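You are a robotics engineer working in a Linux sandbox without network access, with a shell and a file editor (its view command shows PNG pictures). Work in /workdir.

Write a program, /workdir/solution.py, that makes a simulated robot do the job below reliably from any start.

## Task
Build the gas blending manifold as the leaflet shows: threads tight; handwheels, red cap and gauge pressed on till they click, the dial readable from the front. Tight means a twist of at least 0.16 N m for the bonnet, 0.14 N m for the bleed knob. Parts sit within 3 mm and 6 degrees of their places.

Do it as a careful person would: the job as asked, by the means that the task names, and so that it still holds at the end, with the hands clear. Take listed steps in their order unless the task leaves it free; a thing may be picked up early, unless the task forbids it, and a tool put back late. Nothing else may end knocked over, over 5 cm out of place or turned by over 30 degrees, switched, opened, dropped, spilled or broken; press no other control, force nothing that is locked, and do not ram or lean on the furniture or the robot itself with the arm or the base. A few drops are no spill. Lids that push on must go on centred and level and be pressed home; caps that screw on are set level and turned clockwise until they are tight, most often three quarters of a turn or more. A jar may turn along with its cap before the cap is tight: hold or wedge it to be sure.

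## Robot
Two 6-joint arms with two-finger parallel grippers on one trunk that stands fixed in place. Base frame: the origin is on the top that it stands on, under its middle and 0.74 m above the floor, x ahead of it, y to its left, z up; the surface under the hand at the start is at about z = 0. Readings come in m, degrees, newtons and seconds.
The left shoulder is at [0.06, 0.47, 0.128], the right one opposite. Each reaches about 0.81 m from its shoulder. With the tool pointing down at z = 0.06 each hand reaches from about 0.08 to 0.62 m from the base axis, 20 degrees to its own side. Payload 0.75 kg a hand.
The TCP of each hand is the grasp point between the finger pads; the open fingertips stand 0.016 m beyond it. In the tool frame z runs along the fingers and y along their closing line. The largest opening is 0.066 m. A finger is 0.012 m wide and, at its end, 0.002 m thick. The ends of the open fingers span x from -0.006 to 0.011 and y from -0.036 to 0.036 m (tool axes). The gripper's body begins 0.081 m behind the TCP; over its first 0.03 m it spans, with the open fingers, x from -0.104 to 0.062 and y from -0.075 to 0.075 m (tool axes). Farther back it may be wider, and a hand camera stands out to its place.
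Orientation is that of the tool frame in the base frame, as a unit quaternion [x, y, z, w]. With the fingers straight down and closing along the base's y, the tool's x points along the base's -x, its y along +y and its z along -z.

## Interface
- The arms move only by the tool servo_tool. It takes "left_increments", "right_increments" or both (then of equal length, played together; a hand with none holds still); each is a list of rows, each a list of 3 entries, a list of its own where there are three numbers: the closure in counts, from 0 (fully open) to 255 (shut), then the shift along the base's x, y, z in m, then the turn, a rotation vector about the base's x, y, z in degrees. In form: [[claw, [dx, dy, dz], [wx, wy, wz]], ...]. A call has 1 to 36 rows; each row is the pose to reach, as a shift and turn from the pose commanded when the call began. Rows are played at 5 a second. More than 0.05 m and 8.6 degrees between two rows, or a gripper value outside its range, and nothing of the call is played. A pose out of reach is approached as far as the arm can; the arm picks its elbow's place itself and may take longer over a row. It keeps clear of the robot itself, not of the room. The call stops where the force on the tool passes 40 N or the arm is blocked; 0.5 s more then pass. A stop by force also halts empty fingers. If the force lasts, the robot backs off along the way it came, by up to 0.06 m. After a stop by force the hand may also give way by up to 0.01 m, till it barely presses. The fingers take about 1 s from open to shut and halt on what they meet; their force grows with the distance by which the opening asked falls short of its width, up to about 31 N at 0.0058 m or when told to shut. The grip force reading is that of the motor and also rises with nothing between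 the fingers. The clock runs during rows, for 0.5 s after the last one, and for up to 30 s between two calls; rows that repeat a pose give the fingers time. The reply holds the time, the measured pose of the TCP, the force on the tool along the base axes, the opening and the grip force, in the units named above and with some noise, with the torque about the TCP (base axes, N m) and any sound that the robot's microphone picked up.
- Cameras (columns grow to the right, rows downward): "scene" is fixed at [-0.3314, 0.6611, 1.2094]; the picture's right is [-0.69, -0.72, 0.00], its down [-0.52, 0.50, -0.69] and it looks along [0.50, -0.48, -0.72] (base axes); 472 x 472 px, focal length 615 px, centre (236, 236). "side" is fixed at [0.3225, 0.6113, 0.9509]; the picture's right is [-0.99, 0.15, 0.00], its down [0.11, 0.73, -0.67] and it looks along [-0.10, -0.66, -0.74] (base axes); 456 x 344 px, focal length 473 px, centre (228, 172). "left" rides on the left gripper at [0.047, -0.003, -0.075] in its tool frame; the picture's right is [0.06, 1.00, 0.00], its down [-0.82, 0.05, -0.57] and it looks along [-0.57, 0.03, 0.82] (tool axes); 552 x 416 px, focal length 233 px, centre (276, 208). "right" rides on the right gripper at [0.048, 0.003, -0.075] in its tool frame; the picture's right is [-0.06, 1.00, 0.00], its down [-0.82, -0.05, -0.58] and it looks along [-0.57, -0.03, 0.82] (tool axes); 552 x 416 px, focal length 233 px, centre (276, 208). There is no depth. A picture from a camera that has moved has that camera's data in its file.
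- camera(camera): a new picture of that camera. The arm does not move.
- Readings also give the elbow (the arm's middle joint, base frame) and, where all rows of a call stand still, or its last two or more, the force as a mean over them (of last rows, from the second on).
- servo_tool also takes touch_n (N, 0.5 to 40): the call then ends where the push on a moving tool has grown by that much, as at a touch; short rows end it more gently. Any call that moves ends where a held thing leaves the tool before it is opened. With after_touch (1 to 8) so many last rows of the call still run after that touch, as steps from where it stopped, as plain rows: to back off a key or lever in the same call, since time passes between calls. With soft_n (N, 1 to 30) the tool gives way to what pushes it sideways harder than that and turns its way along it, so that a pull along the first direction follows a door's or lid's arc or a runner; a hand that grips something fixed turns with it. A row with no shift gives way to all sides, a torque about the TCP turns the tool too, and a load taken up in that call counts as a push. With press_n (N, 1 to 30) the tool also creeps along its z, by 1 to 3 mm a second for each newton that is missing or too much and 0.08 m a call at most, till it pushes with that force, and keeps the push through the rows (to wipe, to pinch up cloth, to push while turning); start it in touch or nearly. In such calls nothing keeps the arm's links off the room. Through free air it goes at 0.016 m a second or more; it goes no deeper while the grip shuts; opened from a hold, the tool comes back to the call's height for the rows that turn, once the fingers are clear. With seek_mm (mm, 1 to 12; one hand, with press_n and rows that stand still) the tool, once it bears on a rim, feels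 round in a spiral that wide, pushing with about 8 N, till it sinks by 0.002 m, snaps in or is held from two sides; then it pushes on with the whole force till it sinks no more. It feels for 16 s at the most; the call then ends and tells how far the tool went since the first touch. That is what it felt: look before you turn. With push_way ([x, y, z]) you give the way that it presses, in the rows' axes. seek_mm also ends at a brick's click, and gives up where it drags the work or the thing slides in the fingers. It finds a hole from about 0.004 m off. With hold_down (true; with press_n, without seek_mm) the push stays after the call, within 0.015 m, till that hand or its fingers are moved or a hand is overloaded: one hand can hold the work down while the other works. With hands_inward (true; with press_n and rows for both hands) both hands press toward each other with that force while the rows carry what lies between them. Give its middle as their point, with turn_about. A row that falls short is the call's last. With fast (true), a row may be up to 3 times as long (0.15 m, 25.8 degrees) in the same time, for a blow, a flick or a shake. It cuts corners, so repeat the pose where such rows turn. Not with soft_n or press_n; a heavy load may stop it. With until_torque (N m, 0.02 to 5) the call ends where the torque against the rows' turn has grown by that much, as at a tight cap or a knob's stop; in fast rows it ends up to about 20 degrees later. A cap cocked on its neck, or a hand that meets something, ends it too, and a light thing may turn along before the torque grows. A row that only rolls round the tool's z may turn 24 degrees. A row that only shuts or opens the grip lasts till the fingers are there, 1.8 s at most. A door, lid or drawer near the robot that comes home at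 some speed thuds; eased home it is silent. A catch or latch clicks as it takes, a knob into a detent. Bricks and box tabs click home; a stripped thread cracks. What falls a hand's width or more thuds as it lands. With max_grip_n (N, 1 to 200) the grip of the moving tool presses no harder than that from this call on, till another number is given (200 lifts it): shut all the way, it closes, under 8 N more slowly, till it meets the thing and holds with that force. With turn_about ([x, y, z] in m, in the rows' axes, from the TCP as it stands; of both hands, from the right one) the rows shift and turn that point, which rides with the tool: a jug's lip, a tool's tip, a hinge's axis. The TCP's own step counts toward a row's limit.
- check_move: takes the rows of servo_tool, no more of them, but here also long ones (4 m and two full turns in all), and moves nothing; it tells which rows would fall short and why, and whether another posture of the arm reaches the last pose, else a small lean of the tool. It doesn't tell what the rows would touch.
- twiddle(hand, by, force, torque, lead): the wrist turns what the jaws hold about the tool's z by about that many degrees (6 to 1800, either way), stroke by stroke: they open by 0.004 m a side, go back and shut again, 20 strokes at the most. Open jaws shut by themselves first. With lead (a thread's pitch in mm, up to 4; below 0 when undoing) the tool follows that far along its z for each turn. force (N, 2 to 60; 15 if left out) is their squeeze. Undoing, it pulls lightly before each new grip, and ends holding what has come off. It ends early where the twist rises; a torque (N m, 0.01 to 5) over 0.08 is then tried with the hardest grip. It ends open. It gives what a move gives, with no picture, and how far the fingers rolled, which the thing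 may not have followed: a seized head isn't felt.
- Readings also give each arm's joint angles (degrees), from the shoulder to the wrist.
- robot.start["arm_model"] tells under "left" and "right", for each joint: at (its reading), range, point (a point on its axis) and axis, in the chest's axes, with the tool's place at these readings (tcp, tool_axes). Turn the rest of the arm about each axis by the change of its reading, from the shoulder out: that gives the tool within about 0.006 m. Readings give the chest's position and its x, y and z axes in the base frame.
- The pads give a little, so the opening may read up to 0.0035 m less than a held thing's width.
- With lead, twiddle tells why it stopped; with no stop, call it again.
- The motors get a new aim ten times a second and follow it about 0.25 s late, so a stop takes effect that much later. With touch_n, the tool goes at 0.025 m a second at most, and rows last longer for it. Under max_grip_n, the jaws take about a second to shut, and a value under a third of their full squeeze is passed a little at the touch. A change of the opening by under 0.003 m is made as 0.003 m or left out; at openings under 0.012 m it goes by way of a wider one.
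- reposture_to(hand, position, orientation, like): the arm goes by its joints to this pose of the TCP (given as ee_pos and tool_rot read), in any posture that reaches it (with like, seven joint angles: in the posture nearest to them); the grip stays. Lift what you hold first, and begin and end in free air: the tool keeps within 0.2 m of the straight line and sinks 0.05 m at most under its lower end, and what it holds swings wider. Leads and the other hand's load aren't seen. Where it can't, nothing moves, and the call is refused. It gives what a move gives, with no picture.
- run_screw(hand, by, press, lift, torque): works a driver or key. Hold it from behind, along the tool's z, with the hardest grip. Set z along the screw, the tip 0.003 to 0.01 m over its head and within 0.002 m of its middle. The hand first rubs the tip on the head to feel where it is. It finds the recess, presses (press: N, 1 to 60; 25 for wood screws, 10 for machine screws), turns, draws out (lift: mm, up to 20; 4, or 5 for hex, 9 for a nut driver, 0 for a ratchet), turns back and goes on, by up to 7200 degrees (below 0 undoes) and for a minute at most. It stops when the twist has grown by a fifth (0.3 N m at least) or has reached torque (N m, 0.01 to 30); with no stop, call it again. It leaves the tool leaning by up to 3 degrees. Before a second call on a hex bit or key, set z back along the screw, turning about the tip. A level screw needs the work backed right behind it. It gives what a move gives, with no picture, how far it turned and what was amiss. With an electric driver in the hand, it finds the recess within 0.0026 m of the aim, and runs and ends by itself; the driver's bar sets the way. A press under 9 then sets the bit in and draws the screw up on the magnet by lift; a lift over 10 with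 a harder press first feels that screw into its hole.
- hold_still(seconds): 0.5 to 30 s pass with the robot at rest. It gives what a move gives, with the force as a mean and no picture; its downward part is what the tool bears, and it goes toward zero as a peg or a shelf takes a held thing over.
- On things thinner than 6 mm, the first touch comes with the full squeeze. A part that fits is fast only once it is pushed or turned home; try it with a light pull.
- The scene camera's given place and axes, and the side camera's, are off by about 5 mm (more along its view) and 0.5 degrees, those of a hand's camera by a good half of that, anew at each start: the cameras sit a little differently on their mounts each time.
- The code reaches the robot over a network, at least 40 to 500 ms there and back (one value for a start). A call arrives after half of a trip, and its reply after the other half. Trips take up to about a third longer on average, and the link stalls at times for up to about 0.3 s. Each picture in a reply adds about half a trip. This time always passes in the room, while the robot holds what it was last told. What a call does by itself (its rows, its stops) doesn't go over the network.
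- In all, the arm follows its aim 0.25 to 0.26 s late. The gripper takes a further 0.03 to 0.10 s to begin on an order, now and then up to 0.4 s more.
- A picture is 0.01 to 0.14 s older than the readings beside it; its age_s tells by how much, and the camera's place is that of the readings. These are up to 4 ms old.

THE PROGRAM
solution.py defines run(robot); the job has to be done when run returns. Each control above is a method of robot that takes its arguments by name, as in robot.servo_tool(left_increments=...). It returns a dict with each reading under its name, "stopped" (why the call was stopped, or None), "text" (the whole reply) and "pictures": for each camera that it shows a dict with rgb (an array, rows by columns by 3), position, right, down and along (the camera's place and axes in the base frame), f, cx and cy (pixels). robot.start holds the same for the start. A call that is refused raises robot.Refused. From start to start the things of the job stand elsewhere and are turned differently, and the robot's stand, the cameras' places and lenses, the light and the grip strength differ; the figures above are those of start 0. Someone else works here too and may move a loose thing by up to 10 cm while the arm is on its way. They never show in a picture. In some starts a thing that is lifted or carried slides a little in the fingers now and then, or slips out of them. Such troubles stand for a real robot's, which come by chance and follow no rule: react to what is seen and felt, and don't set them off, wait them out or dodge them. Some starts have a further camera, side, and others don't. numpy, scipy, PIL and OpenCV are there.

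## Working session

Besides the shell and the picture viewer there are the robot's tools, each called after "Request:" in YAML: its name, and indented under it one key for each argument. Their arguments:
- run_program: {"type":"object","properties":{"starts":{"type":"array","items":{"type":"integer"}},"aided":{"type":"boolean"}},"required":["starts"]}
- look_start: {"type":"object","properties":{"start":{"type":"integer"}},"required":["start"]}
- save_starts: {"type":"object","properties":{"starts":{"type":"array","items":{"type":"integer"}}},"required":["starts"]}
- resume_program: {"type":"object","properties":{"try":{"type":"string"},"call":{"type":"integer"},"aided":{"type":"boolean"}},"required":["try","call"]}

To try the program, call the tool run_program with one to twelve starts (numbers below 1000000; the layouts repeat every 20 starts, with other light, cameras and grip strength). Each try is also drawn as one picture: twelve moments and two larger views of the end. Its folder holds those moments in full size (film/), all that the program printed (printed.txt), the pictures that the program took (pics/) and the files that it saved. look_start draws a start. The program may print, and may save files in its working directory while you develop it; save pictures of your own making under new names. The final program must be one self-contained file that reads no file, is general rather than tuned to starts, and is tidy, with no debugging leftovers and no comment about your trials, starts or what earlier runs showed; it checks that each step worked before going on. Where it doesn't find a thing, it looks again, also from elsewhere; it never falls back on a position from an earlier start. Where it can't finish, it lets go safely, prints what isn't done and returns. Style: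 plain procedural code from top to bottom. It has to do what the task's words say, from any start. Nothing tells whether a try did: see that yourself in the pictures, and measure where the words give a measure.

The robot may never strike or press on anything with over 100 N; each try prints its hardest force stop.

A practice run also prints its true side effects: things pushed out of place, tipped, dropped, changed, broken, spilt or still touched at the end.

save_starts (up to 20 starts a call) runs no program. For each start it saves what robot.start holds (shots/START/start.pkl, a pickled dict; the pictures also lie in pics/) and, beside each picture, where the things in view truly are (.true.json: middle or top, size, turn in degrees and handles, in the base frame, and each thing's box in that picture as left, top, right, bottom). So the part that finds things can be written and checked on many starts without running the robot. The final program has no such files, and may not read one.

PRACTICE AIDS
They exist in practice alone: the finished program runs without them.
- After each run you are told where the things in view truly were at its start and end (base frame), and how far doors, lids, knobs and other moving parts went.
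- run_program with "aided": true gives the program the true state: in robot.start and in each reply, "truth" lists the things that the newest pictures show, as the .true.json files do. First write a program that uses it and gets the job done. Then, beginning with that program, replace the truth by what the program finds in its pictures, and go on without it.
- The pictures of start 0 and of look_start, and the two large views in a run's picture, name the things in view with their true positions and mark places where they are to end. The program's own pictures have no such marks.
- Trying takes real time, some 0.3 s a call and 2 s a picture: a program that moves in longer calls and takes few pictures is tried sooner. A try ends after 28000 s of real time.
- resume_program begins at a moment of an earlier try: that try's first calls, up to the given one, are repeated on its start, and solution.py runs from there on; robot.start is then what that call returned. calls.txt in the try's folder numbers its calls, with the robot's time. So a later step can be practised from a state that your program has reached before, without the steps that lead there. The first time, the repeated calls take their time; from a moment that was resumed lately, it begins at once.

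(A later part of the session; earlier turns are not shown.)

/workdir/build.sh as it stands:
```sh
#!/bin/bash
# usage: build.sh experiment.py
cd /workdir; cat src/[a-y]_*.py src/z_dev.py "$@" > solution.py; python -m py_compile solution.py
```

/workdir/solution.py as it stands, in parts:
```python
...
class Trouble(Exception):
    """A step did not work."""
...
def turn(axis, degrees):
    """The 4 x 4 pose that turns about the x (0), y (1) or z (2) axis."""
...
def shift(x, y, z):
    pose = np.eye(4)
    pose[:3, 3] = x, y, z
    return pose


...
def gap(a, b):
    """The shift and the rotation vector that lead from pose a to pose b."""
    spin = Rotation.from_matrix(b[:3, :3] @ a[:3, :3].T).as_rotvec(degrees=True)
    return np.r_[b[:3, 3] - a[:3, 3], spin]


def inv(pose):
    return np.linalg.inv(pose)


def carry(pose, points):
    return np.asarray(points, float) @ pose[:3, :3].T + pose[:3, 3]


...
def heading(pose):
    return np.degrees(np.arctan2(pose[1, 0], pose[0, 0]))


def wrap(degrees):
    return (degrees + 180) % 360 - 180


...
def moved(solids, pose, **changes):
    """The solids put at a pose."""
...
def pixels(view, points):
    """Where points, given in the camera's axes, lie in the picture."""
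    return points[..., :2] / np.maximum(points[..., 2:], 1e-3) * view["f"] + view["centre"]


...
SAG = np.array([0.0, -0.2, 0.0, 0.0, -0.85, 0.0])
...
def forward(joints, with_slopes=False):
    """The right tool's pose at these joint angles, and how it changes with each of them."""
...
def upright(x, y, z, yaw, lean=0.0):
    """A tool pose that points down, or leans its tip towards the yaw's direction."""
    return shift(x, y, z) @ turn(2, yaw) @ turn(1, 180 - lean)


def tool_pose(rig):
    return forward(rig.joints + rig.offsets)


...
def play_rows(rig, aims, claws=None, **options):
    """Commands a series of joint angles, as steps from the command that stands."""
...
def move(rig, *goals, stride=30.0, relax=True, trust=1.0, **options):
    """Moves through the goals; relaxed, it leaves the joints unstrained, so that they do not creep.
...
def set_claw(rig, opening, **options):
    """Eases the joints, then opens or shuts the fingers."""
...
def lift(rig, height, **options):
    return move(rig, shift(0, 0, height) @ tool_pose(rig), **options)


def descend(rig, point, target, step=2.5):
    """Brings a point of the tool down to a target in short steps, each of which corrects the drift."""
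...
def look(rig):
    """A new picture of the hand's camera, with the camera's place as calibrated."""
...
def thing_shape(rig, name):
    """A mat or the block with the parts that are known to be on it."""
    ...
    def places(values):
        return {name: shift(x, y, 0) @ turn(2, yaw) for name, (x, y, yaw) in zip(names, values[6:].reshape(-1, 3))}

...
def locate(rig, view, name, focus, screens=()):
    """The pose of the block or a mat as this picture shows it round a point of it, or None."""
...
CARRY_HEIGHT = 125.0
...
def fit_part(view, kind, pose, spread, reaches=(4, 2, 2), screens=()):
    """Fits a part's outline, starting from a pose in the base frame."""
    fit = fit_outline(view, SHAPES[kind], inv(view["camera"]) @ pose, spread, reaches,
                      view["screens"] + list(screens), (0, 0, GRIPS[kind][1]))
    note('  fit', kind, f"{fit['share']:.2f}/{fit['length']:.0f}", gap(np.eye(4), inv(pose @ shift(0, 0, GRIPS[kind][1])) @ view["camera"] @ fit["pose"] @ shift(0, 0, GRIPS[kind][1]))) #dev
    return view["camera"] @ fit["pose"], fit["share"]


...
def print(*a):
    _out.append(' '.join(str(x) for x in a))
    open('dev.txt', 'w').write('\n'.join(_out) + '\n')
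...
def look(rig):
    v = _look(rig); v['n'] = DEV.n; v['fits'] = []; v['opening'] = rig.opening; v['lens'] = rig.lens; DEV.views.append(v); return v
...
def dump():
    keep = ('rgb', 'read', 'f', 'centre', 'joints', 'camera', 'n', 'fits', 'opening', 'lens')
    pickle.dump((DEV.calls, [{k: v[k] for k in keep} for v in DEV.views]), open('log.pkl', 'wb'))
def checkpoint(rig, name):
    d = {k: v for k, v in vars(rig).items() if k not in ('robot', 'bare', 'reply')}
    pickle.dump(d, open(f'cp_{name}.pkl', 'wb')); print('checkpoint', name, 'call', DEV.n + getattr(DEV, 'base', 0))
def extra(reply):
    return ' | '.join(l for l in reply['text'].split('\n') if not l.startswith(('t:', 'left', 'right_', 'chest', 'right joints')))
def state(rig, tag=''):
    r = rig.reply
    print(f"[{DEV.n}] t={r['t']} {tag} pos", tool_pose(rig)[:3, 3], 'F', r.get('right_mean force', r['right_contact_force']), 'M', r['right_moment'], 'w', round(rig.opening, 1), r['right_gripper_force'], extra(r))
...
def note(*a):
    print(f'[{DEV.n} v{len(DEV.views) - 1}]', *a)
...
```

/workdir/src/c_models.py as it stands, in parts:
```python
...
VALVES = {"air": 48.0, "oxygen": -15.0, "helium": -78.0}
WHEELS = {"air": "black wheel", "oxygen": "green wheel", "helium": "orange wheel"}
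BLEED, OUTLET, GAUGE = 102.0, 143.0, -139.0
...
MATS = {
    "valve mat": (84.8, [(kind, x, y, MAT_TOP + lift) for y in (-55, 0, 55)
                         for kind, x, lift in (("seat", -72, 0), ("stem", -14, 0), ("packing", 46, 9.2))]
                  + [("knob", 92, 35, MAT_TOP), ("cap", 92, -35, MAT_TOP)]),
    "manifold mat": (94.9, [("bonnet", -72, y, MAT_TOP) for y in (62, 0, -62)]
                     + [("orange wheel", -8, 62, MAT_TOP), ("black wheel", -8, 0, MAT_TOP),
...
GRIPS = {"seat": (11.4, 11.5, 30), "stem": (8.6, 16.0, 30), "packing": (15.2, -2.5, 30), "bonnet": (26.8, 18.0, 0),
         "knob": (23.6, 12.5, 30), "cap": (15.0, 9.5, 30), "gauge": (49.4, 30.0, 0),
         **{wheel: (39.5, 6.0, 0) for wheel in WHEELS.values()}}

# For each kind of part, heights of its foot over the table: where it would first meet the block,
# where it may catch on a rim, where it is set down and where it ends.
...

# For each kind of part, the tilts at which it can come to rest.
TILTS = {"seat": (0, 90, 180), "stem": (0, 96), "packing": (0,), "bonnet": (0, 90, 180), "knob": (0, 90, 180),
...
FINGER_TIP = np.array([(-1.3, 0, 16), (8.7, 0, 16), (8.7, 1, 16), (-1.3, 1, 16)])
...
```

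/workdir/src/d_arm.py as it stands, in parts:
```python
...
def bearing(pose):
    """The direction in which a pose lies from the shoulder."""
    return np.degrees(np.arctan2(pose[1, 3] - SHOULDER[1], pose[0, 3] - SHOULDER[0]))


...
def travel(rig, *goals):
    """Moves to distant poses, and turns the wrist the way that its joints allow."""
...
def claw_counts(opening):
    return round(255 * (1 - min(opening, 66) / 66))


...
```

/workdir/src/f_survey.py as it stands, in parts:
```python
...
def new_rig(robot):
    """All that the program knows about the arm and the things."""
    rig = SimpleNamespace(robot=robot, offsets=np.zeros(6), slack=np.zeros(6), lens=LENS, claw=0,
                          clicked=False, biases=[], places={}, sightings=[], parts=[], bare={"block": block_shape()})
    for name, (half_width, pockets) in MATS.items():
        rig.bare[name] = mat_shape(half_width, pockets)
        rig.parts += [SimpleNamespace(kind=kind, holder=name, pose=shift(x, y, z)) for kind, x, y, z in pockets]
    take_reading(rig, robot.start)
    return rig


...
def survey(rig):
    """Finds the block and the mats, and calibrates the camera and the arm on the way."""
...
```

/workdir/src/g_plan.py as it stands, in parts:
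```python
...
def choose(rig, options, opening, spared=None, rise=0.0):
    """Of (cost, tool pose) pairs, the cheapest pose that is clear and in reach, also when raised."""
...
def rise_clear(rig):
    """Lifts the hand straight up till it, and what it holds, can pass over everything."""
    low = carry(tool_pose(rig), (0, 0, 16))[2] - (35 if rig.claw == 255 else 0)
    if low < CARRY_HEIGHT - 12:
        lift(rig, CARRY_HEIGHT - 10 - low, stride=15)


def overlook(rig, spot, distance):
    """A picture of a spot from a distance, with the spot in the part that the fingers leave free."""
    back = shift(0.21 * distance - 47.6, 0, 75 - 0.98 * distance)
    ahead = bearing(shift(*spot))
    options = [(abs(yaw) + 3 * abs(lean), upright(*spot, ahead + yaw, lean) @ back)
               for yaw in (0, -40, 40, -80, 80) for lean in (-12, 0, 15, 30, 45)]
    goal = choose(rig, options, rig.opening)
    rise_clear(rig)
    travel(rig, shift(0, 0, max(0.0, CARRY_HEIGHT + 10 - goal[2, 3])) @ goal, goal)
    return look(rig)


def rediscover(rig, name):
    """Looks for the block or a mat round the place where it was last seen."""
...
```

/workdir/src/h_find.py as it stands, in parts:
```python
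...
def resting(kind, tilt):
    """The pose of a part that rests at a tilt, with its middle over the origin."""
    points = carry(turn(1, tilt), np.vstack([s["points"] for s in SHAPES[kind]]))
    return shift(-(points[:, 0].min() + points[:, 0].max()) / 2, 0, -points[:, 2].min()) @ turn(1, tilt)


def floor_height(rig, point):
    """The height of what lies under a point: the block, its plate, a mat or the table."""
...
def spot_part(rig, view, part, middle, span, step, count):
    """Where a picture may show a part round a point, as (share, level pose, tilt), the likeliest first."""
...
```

```bash
cd /workdir && python - <<'E'
s=open('src/c_models.py').read()
a=s.index('# For each kind of part, heights of its foot'); b=s.index('# For each kind of part, the tilts')
s=s[:a]+'''# For each kind of part, heights of its foot over the table: where it would first meet the block, where it
# may catch on a rim, below which it has passed all rims, where it is set down, and where it ends.
HEIGHTS = {"seat": (58.7, 58.2, 54.0, 51.0, 48.7), "stem": (67.7, 67.7, 65.0, 63.7, 63.2),
           "packing": (96.2, 96.2, 92.0, 75.0, 71.0), "bonnet": (96.2, 64.5, 54.5, 51.8, 47.5),
           "knob": (58.7, 58.7, 56.3, 54.4, 47.0), "cap": (65.0, 64.0, 58.5, 53.0, 52.3),
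           "gauge": (65.0, 64.0, 57.5, 52.5, 52.0),
           **{wheel: (96.2, 96.0, 89.0, 83.4, 82.0) for wheel in WHEELS.values()}}

# For each threaded part: its pitch, and the middle and half the width of the hand's strokes (degrees).
THREADS = {"bonnet": (1.6, 30, 105), "knob": (1.25, 90, 45)}
DROPPED_IN = ("seat", "stem", "packing")

'''+s[b:]
open('src/c_models.py','w').write(s)
s=open('src/f_survey.py').read()
s=s.replace("SimpleNamespace(kind=kind, holder=name, pose=shift(x, y, z)) for kind, x, y, z in pockets]","SimpleNamespace(kind=kind, holder=name, pose=shift(x, y, z), in_place=False)\n                      for kind, x, y, z in pockets]")
open('src/f_survey.py','w').write(s)
E
cat >> src/h_find.py <<'E'


def erase_known(rig, view):
    """Paints the block, the nests and the parts whose places are known out of a picture."""
    mask = np.zeros(view["rgb"].shape[:2], np.uint8)
    for name in rig.places:
        for s in moved(thing_shape(rig, name), inv(view["camera"]) @ rig.places[name]):
            if not s["flat"] and s["radius"] < 60 and s["points"][:, 2].min() > 15:
                cv2.fillConvexPoly(mask, cv2.convexHull(pixels(view, s["points"]).round().astype(np.int32)), 255)
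    rgb = cv2.inpaint(view["rgb"], cv2.dilate(mask, np.ones((5, 5), np.uint8)), 3, cv2.INPAINT_TELEA)
    return dict(view, smooth=cv2.GaussianBlur(rgb.astype(np.float32), (0, 0), 0.7))


def find(rig, part):
    """Searches for a lost part, first round its last known place and then all over the work area."""
    last, checked = part.pose[:3, 3] * (1, 1, 0), []
    name = min(MATS, key=lambda mat: np.linalg.norm(rig.places[mat][:3, 3] - last))
    for middle in [last]:
        view = erase_known(rig, overlook(rig, middle, 290))
        hits = spot_part(rig, view, part, middle, 120, 3.0, 40)
        note('  hits', [(round(float(h[0]), 2), h[1][:2, 3].round().tolist(), h[2]) for h in hits[:6]]) #dev
        for share, pose, _ in hits[:8]:
            point = pose[:3, 3]
            if share < 0.4 or any(np.linalg.norm(point - other) < 12 for other in checked):
                continue
            checked.append(point)
            close = spot_part(rig, erase_known(rig, overlook(rig, point, 160)), part, point, 12, 1.5, 12)
            note('  close', [(round(float(h[0]), 2), h[1][:2, 3].round().tolist(), h[2]) for h in close[:6]]) #dev
            if close and close[0][0] > 0.55:
                part.holder, part.pose = name, inv(rig.places[name]) @ close[0][1] @ resting(part.kind, close[0][2])
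                return
    raise Trouble(f"the {part.kind} was not found")
E
cat > src/i_hand.py <<'E'


# ---------------------------------------------------------------- taking a part

def grip_pose(kind, yaw, lean):
    """The tool's pose in the axes of the part that it grips."""
    contact = 5.0 if lean else 1.0 if kind in THREADS else 3.7
    return upright(0, 0, GRIPS[kind][1], yaw, lean) @ shift(-contact, 0, -16)


def choose_grip(rig, part, spot):
    """A grip, in the axes of a part that stands at a spot, for which the hand has room."""
    width, _, usual = GRIPS[part.kind]
    first = bearing(spot) - heading(spot) if usual else -heading(spot)
    yaws = [(abs(yaw) / 2, first + yaw) for yaw in range(-120, 121, 15)]
    if part.kind == "gauge":
        yaws = [(abs(yaw) + 5 * (side < 0), side + yaw) for side in (90, -90) for yaw in range(-30, 31, 15)]
    floor, options = floor_height(rig, spot[:3, 3]), []
    for cost, yaw in yaws:
        for lean in 0, 20, 30, 40, 48:
            pose = spot @ grip_pose(part.kind, yaw, lean)
            short = max(0.0, floor + 0.5 - carry(pose, FINGER_TIP)[:, 2].min())
            options.append((cost + 2 * abs(lean - usual) + 50 * short, shift(0, 0, short) @ pose))
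    return inv(spot) @ choose(rig, options, width + 18, part, CARRY_HEIGHT - spot[2, 3])


def squared(pose, kind):
    """A held part's pose as the flat pads leave it: midway between them and parallel to them."""
    x, _, z = carry(pose, (0, 0, GRIPS[kind][1]))
    return shift(x, 0, z) @ turn(1, np.degrees(np.arctan2(pose[0, 2], pose[2, 2]))) @ shift(0, 0, -GRIPS[kind][1])


def track(rig, view, part, slips, spread):
    """Corrects the held part's pose, which can only slide along the pads and swing between them."""
    if part.kind == "cap":  # the grip squeezes it out of its shape
        return
    forth, up, swing = spread
    guesses = [tool_pose(rig) @ part.pose @ slip for slip in slips]
    pose, share = fit_part(view, part.kind, guesses, (forth, 0.02, up, 0.02, swing, 0.02), (3, 2, 2))
    if share > 0.45:
        part.pose = squared(inv(tool_pose(rig)) @ pose, part.kind)


def bare_screens(rig, view, name, pose):
    """What of the block or a mat hides a part that stands in it."""
    return moved([s for s in rig.bare[name] if not s["flat"]], inv(view["camera"]) @ pose, margin=0.0)


def lose(part, pose, why):
    part.holder, part.pose, part.in_place = None, pose, False
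    raise Trouble(f"the {part.kind} {why}")


def check_hold(rig, part):
    if rig.opening < GRIPS[part.kind][0] - 4.5:
        lose(part, tool_pose(rig), "slipped out of the fingers")


def pick(rig, part):
    """Takes a part that stands upright, and lifts it to the height for carrying."""
    name, width = part.holder, GRIPS[part.kind][0]
    spot = rig.places[name] @ part.pose
    grip = choose_grip(rig, part, spot)
    rise_clear(rig)
    rig.claw = claw_counts(width + 18)
    travel(rig, shift(0, 0, max(45, CARRY_HEIGHT - spot[2, 3])) @ spot @ grip, shift(0, 0, 40) @ spot @ grip)
    for height, reaches in (40, (6, 3, 2)), (9, (3, 2)):
        view = look(rig)
        place = locate(rig, view, name, part.pose[:3, 3], reaches)
        place = rig.places[name] if place is None else place
        spot, share = fit_part(view, part.kind, [place @ part.pose], (1, 1, 0.1, 0.5, 0.5, 0.1),
                               screens=bare_screens(rig, view, name, place))
        if share < 0.4:
            lose(part, place @ part.pose, "is not where it was")
        if height > 9:
            move(rig, shift(0, 0, 9) @ spot @ grip, stride=10, relax=False)
    descend(rig, inv(grip)[:3, 3], spot[:3, 3])
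    note('before close', gap(spot @ grip, tool_pose(rig))) #dev
    set_claw(rig, 0)
    state(rig, 'closed') #dev
    if abs(rig.opening - width + 1) > 3:
        lose(part, spot, "was not gripped")
    part.grip_yaw = heading(inv(spot) @ tool_pose(rig) @ turn(2, 90)) - 90
    part.holder, part.pose = "hand", squared(inv(tool_pose(rig)) @ spot, part.kind)
    track(rig, look(rig), part, [shift(x, 0, 0) for x in (0, -1.5, 1.5)], (0.7, 0.05, 0.1))
    note('in hand', gap(np.eye(4), turn(2, -part.grip_yaw) @ grip @ part.pose), part.grip_yaw) #dev
    move(rig, shift(0, 0, 15) @ tool_pose(rig), shift(0, 0, max(20, CARRY_HEIGHT - spot[2, 3])) @ tool_pose(rig),
         stride=15)
    check_hold(rig, part)


# ---------------------------------------------------------------- putting a part in its place

SLIDES = [shift(0, 0, z) for z in (0, -2, -4, -6, 2)]


def sight_block(rig, focus, reaches=(6, 3, 2)):
    """A new picture, and the block's pose in it."""
    view = look(rig)
    block = locate(rig, view, "block", focus, reaches)
    if block is None:
        rediscover(rig, "block")
        raise Trouble("the block is not where it was")
    return view, block


def choose_hold(rig, part, y):
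    """The tool's pose, in the block's axes, that holds the part on its axis at height zero."""
    width, rest = GRIPS[part.kind][0], HEIGHTS[part.kind][3]
    vertical = part.pose[2, 2] < -0.99
    best = sum(THREADS[part.kind][1:]) if vertical and part.kind in THREADS else 0 if vertical else 30
    yaws = [part.grip_yaw] if part.kind == "gauge" else range(best - 180, best + 180, 15)
    foot = rig.places["block"] @ shift(0, y, rest)
    options = [(abs(yaw - best) / 2, foot @ turn(2, yaw) @ inv(part.pose)) for yaw in yaws]
    return heading(inv(foot) @ choose(rig, options, width + 14, rise=CARRY_HEIGHT + 5 - rest) @ part.pose)


def hover(rig, part, y):
    """Brings the held part over its place, and gives the axis of that place as seen from there."""
    top, yaw = HEIGHTS[part.kind][0], choose_hold(rig, part, y)

    def hold(block, height):
        return block @ shift(0, y, height) @ turn(2, yaw) @ inv(part.pose)

    rise_clear(rig)
    travel(rig, hold(rig.places["block"], CARRY_HEIGHT + 5), hold(rig.places["block"], max(top + 25, 105)))
    for first in True, False:
        check_hold(rig, part)
        view, block = sight_block(rig, (0, y, top), (6, 3, 2) if first else (3, 2))
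        track(rig, view, part, SLIDES, (0.5, 2, 2))
        if first:
            move(rig, hold(block, top + 10), stride=8, relax=False)
    return block @ shift(0, y, 0) @ turn(2, yaw)


def foot_place(rig, part, axis):
    return (inv(axis) @ tool_pose(rig) @ part.pose)[:3, 3]


def lower(rig, part, axis, aim, low, step=2.5):
    """Lowers the held part, with its foot aimed beside an axis, till it is borne or low enough."""
    stalls = 0
    for _ in range(40):
        before = foot_place(rig, part, axis)
        if before[2] < low + 0.7 or stalls >= 2:
            break
        down = min(step, before[2] - low)
        reply = move(rig, shift(*axis[:3, :3] @ [*(aim - before[:2]), -down]) @ tool_pose(rig),
                     relax=False, trust=0.35)
        stalled = before[2] - foot_place(rig, part, axis)[2] < 0.4 * down
        stalls = stalls + 1 + (reply["right_contact_force"][2] > 7) if stalled else 0
        note('  down', foot_place(rig, part, axis), reply['right_contact_force'], extra(reply)) #dev
    check_hold(rig, part)
    return foot_place(rig, part, axis)


def next_aim(misses):
    """The likeliest place of the opening, beside where it was seen, after the part has caught at some places."""
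    grid = np.mgrid[-3:3.1:0.2, -3:3.1:0.2].reshape(2, -1).T
    belief = np.exp(-0.5 * np.square(grid / (1.1, 0.8)).sum(1))
    for miss in misses:
        belief *= 1 - 0.85 * np.exp(-0.5 * np.square((grid - miss) / 0.7).sum(1))
    return grid[belief.argmax()]


def insert(rig, part, y):
    """Lowers the held part into its place; where it catches on a rim, it is lifted and tried a little aside."""
    axis = hover(rig, part, y)
    _, rim, passed, rest, _ = HEIGHTS[part.kind]
    rig.clicked, misses = False, []
    lower(rig, part, axis, np.zeros(2), rim + 7, 9)
    for _ in range(9):
        aim = next_aim(misses)
        foot = lower(rig, part, axis, aim, max(rest, passed - 3) if part.kind in DROPPED_IN else rest - 4)
        if foot[2] < passed:
            note('PASSED', part.kind, len(misses), foot); track(rig, look(rig), SimpleNamespace(**vars(part)), SLIDES, (0.5, 2, 2)) #dev
            if part.kind in DROPPED_IN:
                lower(rig, part, axis, foot[:2], rest, 5)
            return axis @ turn(2, heading(rig.places["block"]) - heading(axis))
        note('BLOCKED', part.kind, foot, 'aim', aim) #dev
        misses.append(foot[:2])
        aside = axis[:3, :2] @ (next_aim(misses) - foot[:2])
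        move(rig, shift(0, 0, 3) @ tool_pose(rig), shift(*aside + (0, 0, 3.5)) @ tool_pose(rig), relax=False, trust=0.5)
    raise Trouble(f"the {part.kind} does not go in")


def press(rig, part):
    """Pushes the held part down harder and harder till it clicks."""
    stiffness = np.radians([43, 285, 227, 10, 37, 10])
    start = rig.joints
    torques = np.degrees(forward(start + rig.offsets, True)[1][2]) * -1e-3
    for force in range(8, 41, 4):
        if rig.clicked:
            return
        aim = start + torques * force / stiffness
        reply = play_rows(rig, [aim] * 3)
        rig.slack = -SAG if reply["stopped"] else aim - rig.joints
        note('  push', force, gap(forward(start), forward(rig.joints)), reply.get('right_mean force'), round(rig.opening, 1), extra(reply)) #dev
        if reply["stopped"] or np.linalg.norm(gap(forward(start), forward(rig.joints))[:3]) > 5:
            break
    if not rig.clicked:
        raise Trouble(f"the {part.kind} does not click")


def tighten(rig):
    """Raises the twist in small steps, and tells whether the thread withstands it."""
    twists = []
    for _ in range(14):
        aim = rig.joints + rig.slack + [0, 0, 0, 0, 0, 1.2]
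        twists.append(play_rows(rig, [aim])["right_moment"][2])
        rig.slack = aim - rig.joints
        note(f'  tighten {rig.joints[5]:.1f}', rig.reply['right_moment'], extra(rig.reply)) #dev
        if twists[-1] > 0.29:
            return True
    return np.mean(twists[-4:]) > 0.22


def screw(rig, part, axis):
    """Turns a part that sits on its thread stroke by stroke till it is tight."""
    pitch, middle, half = THREADS[part.kind]
    home, y = HEIGHTS[part.kind][4], part.pose[1, 3]

    def yaw():
        return middle + wrap(heading(inv(axis) @ tool_pose(rig)) - 180 - middle)

    most = 360 * ((part.pose[2, 3] - home) / pitch + 2.5)
    for _ in range(int(most / (2 * half)) + 2):
        if rig.claw == 255:
            before, by = rig.joints[5], yaw() - middle + half
            down = pitch * by / 360 + 0.1
            reply = move(rig, *[shift(0, 0, -k * down) @ tool_pose(rig) @ turn(2, by * k) for k in (0.5, 1)],
                         relax=False, trust=0, until_torque=0.15)
            part.pose = shift(0, y, max(home, part.pose[2, 3] - pitch * (rig.joints[5] - before) / 360))
            note(f'  turned {rig.joints[5] - before:.0f}', part.pose[2, 3].round(1), (inv(axis) @ tool_pose(rig) @ inv(grip_pose(part.kind, 0, 0)))[:3, 3], reply['right_contact_force'], reply['right_moment'], round(rig.opening, 1), extra(reply)) #dev
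            if reply["stopped"] and tighten(rig):
                return
            set_claw(rig, GRIPS[part.kind][0] + 14)
        start, foot = yaw(), axis @ shift(0, 0, part.pose[2, 3])
        move(rig, *[foot @ grip_pose(part.kind, start + (middle + half - start) * k, 0) for k in (0.5, 1)], fast=True)
        set_claw(rig, 0)
    part.in_place = False
    raise Trouble(f"the {part.kind} does not get tight")


def inspect(rig, part):
    """Measures the height of a part in its place, and gives the axis of that place."""
    y = part.pose[1, 3]
    view, block = sight_block(rig, part.pose[:3, 3])
    pose, share = fit_part(view, part.kind, [block @ part.pose @ shift(0, 0, z) for z in (0, 3, 6, -3)],
                           (0.5, 0.5, 3, 2, 2, 0.1), screens=bare_screens(rig, view, "block", block))
    pose = inv(block) @ pose
    if share < 0.4 or np.hypot(pose[0, 3], pose[1, 3] - y) > 3 or pose[2, 2] < np.cos(np.radians(6)):
        lose(part, block @ part.pose, "is not in its place")
    part.pose = shift(0, y, pose[2, 3]) @ turn(2, heading(pose))
    return block @ shift(0, y, 0)


def reach_for_thread(rig, part):
    """Brings the open fingers, pointing down, round a part that sits on its thread."""
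    grip = grip_pose(part.kind, THREADS[part.kind][1], 0)
    axis = rig.places["block"] @ shift(0, part.pose[1, 3], 0)
    rig.claw = claw_counts(GRIPS[part.kind][0] + 14)
    rise_clear(rig)
    travel(rig, axis @ shift(0, 0, part.pose[2, 3] + 50) @ grip)
    for height in 10, 0:
        axis = inspect(rig, part)
        move(rig, axis @ shift(0, 0, part.pose[2, 3] + height) @ grip, stride=12)
    return axis


def let_go(rig, part):
    set_claw(rig, GRIPS[part.kind][0] + 14)
    lift(rig, 35, stride=12)


def mount(rig, part, y):
    """Takes a part from wherever it is to its place, makes it fast and checks it."""
    *_, rest, home = HEIGHTS[part.kind]
    axis = None
    if not part.in_place:
        if part.holder is None:
            find(rig, part)
        if part.holder != "hand":
            pick(rig, part)
        axis = insert(rig, part, y)
        if part.kind not in DROPPED_IN and part.kind not in THREADS:
            press(rig, part)
        part.holder, part.in_place = "block", True
        part.pose = shift(0, y, rest if part.kind in THREADS else home)
        if part.kind not in THREADS or tool_pose(rig)[2, 2] > -0.995:
            let_go(rig, part)
            axis = None
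    if part.kind in THREADS:
        screw(rig, part, reach_for_thread(rig, part) if axis is None else axis)
        let_go(rig, part)
    inspect(rig, part)
    if abs(part.pose[2, 3] - home) > 2.5:
        part.in_place = part.kind in THREADS
        raise Trouble(f"the {part.kind} is not down in its place")
    part.pose = shift(0, y, home)
E
cat > src/j_run.py <<'E'


# ---------------------------------------------------------------- the job

STEPS = ([(kind, y) for kind in ("seat", "stem", "packing", "bonnet") for y in VALVES.values()]
         + [(WHEELS[gas], y) for gas, y in VALVES.items()] + [("knob", BLEED), ("cap", OUTLET), ("gauge", GAUGE)])


def do_step(rig, kind, y):
    """Mounts one part, and tries again after a mishap."""
    part = next(part for part in rig.parts if part.kind == kind and not part.in_place)
    for _ in range(5):
        try:
            return mount(rig, part, y)
        except Trouble as trouble:
            print(f"Trying again: {trouble}.")
            look(rig) #dev
            if part.holder != "hand":
                set_claw(rig, max(rig.opening, GRIPS[kind][0]) + 14)
            rise_clear(rig)
    raise Trouble(f"the {kind} could not be mounted")
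E
cat > x11.py <<'E'
def main(robot):
    rig = new_rig(robot)
    survey(rig)
    checkpoint(rig, 'survey')
    for kind, y in STEPS:
        note('=====', kind, y, 't', rig.reply['t'])
        do_step(rig, kind, y)
        checkpoint(rig, f'{kind}{y:.0f}'.replace(' ', '')); dump()
    rise_clear(rig)
    travel(rig, rig.places['block'] @ upright(0, 0, 260, 0)); look(rig)
    note('END', rig.reply['t'], [l for l in _out if 'Trying' in l], 'blocked', sum('BLOCKED' in l for l in _out))
E
./build.sh x11.py && python -m pyflakes solution.py 2>/dev/null | head
```

```text
(no output)
```

```bash
cd /workdir && python - <<'E'
s=open('src/g_plan.py').read()
a=s.index('    low = carry(tool_pose(rig), (0, 0, 16))'); b=s.index('def overlook')
s=s[:a]+'''    ends = [(0, 0, 16)] + [part.pose[:3, 3] for part in rig.parts if part.holder == "hand"]
    low = carry(tool_pose(rig), ends)[:, 2].min()
    if low < CARRY_HEIGHT - 15:
        lift(rig, CARRY_HEIGHT - 5 - low, stride=15)


'''+s[b:]
open('src/g_plan.py','w').write(s)
E
cat > x12.py <<'E'
def main(robot):
    rig = new_rig(robot)
    survey(rig)
    checkpoint(rig, 'survey')
    for kind, y in [('seat',48.),('stem',48.),('packing',48.),('bonnet',48.),('black wheel',48.),('knob',BLEED),('cap',OUTLET),('gauge',GAUGE)]:
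        note('=====', kind, y, 't', rig.reply['t'])
        do_step(rig, kind, y)
        checkpoint(rig, f'{kind}{y:.0f}'.replace(' ', '')); dump()
    rise_clear(rig)
    travel(rig, rig.places['block'] @ upright(0, 0, 260, 0)); look(rig)
    note('END', rig.reply['t'], [l for l in _out if 'Trying' in l], 'blocked', sum('BLOCKED' in l for l in _out))
E
./build.sh x12.py
```

```text
(no output)
```

Request:
run_program:
  starts: [4,5]

```text
start 4: the program ran to its end; ended at 736 s after 402 calls; force stops 0; side effects: none; picture: runs/023_start4/film.png
truly, at the start (base frame, m): manifold block middle [0.342, -0.249, 0.033], turned -89.0 degrees; valve seat middle [0.248, 0.1, 0.017], turned -90.0 degrees; valve stem middle [0.306, 0.1, 0.024], turned -90.0 degrees; stem packing middle [0.366, 0.1, 0.02], turned -90.0 degrees; valve seat middle [0.248, 0.045, 0.017], turned -90.0 degrees; valve stem middle [0.306, 0.045, 0.024], turned -90.0 degrees; stem packing middle [0.366, 0.045, 0.02], turned -90.0 degrees; valve seat middle [0.248, -0.01, 0.017], turned -90.0 degrees; valve stem middle [0.306, -0.01, 0.024], turned -90.0 degrees; stem packing middle [0.366, -0.01, 0.02], turned -90.0 degrees; bonnet middle [0.248, -0.473, 0.025], turned -90.0 degrees; black handwheel middle [0.312, -0.535, 0.018], turned -90.0 degrees; bonnet middle [0.248, -0.535, 0.025], turned -90.0 degrees; green handwheel middle [0.312, -0.597, 0.018], turned -90.0 degrees; bonnet middle [0.248, -0.597, 0.025], turned -90.0 degrees; orange handwheel middle [0.312, -0.473, 0.018], turned -90.0 degrees
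truly, at the end (base frame, m): manifold block middle [0.341, -0.25, 0.033], turned -89.0 degrees; valve seat middle [0.248, 0.1, 0.017], turned -90.0 degrees; valve stem middle [0.306, 0.1, 0.024], turned -90.0 degrees; stem packing middle [0.366, 0.099, 0.02], turned -90.0 degrees; valve seat middle [0.248, 0.045, 0.017], turned -90.0 degrees; valve stem middle [0.306, 0.045, 0.024], turned -90.0 degrees; stem packing middle [0.366, 0.044, 0.02], turned -90.0 degrees; valve seat middle [0.34, -0.202, 0.058], turned -126.0 degrees; valve stem middle [0.341, -0.202, 0.08], turned -122.0 degrees; bonnet middle [0.34, -0.202, 0.064], turned 55.0 degrees; black handwheel middle [0.341, -0.202, 0.093], turned -89.0 degrees; bonnet middle [0.248, -0.535, 0.025], turned -90.0 degrees; green handwheel middle [0.312, -0.597, 0.018], turned -90.0 degrees; bonnet middle [0.248, -0.597, 0.025], turned -90.0 degrees; orange handwheel middle [0.312, -0.473, 0.018], turned -90.0 degrees; bleed knob middle [0.339, -0.148, 0.058], turned 180.0 degrees
[402 v64] END 734.9 [] blocked 2 real time 1325

start 5: the program ran to its end; ended at 680 s after 399 calls; force stops 0; side effects: none; picture: runs/023_start5/film.png
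truly, at the start (base frame, m): manifold block middle [0.323, -0.24, 0.033], turned -90.0 degrees; valve seat middle [0.248, 0.1, 0.017], turned -90.0 degrees; valve stem middle [0.306, 0.1, 0.024], turned -90.0 degrees; stem packing middle [0.366, 0.1, 0.02], turned -90.0 degrees; valve seat middle [0.248, 0.045, 0.017], turned -90.0 degrees; valve stem middle [0.306, 0.045, 0.024], turned -90.0 degrees; stem packing middle [0.366, 0.045, 0.02], turned -90.0 degrees; valve seat middle [0.248, -0.01, 0.017], turned -90.0 degrees; valve stem middle [0.306, -0.01, 0.024], turned -90.0 degrees; stem packing middle [0.366, -0.01, 0.02], turned -90.0 degrees; bonnet middle [0.248, -0.473, 0.025], turned -90.0 degrees; black handwheel middle [0.312, -0.535, 0.018], turned -90.0 degrees; bonnet middle [0.248, -0.535, 0.025], turned -90.0 degrees; green handwheel middle [0.312, -0.597, 0.018], turned -90.0 degrees; bonnet middle [0.248, -0.597, 0.025], turned -90.0 degrees; orange handwheel middle [0.312, -0.473, 0.018], turned -90.0 degrees
truly, at the end (base frame, m): manifold block middle [0.323, -0.24, 0.033], turned -90.0 degrees; valve seat middle [0.248, 0.1, 0.017], turned -90.0 degrees; valve stem middle [0.306, 0.1, 0.024], turned -90.0 degrees; stem packing middle [0.366, 0.1, 0.02], turned -90.0 degrees; valve seat middle [0.248, 0.045, 0.017], turned -90.0 degrees; valve stem middle [0.306, 0.045, 0.024], turned -90.0 degrees; stem packing middle [0.366, 0.045, 0.02], turned -90.0 degrees; valve seat middle [0.323, -0.192, 0.058], turned -130.0 degrees; valve stem middle [0.323, -0.191, 0.08], turned -132.0 degrees; bonnet middle [0.323, -0.192, 0.064], turned 50.0 degrees; black handwheel middle [0.323, -0.191, 0.093], turned -99.0 degrees; bonnet middle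 [0.248, -0.535, 0.025], turned -90.0 degrees; green handwheel middle [0.312, -0.597, 0.018], turned -90.0 degrees; bonnet middle [0.248, -0.597, 0.025], turned -90.0 degrees; orange handwheel middle [0.312, -0.473, 0.018], turned -90.0 degrees; bleed knob middle [0.323, -0.138, 0.058], turned -162.0 degrees
[399 v68] END 679.3 ['Trying again: the cap is not where it was.'] blocked 0 real time 1247
```

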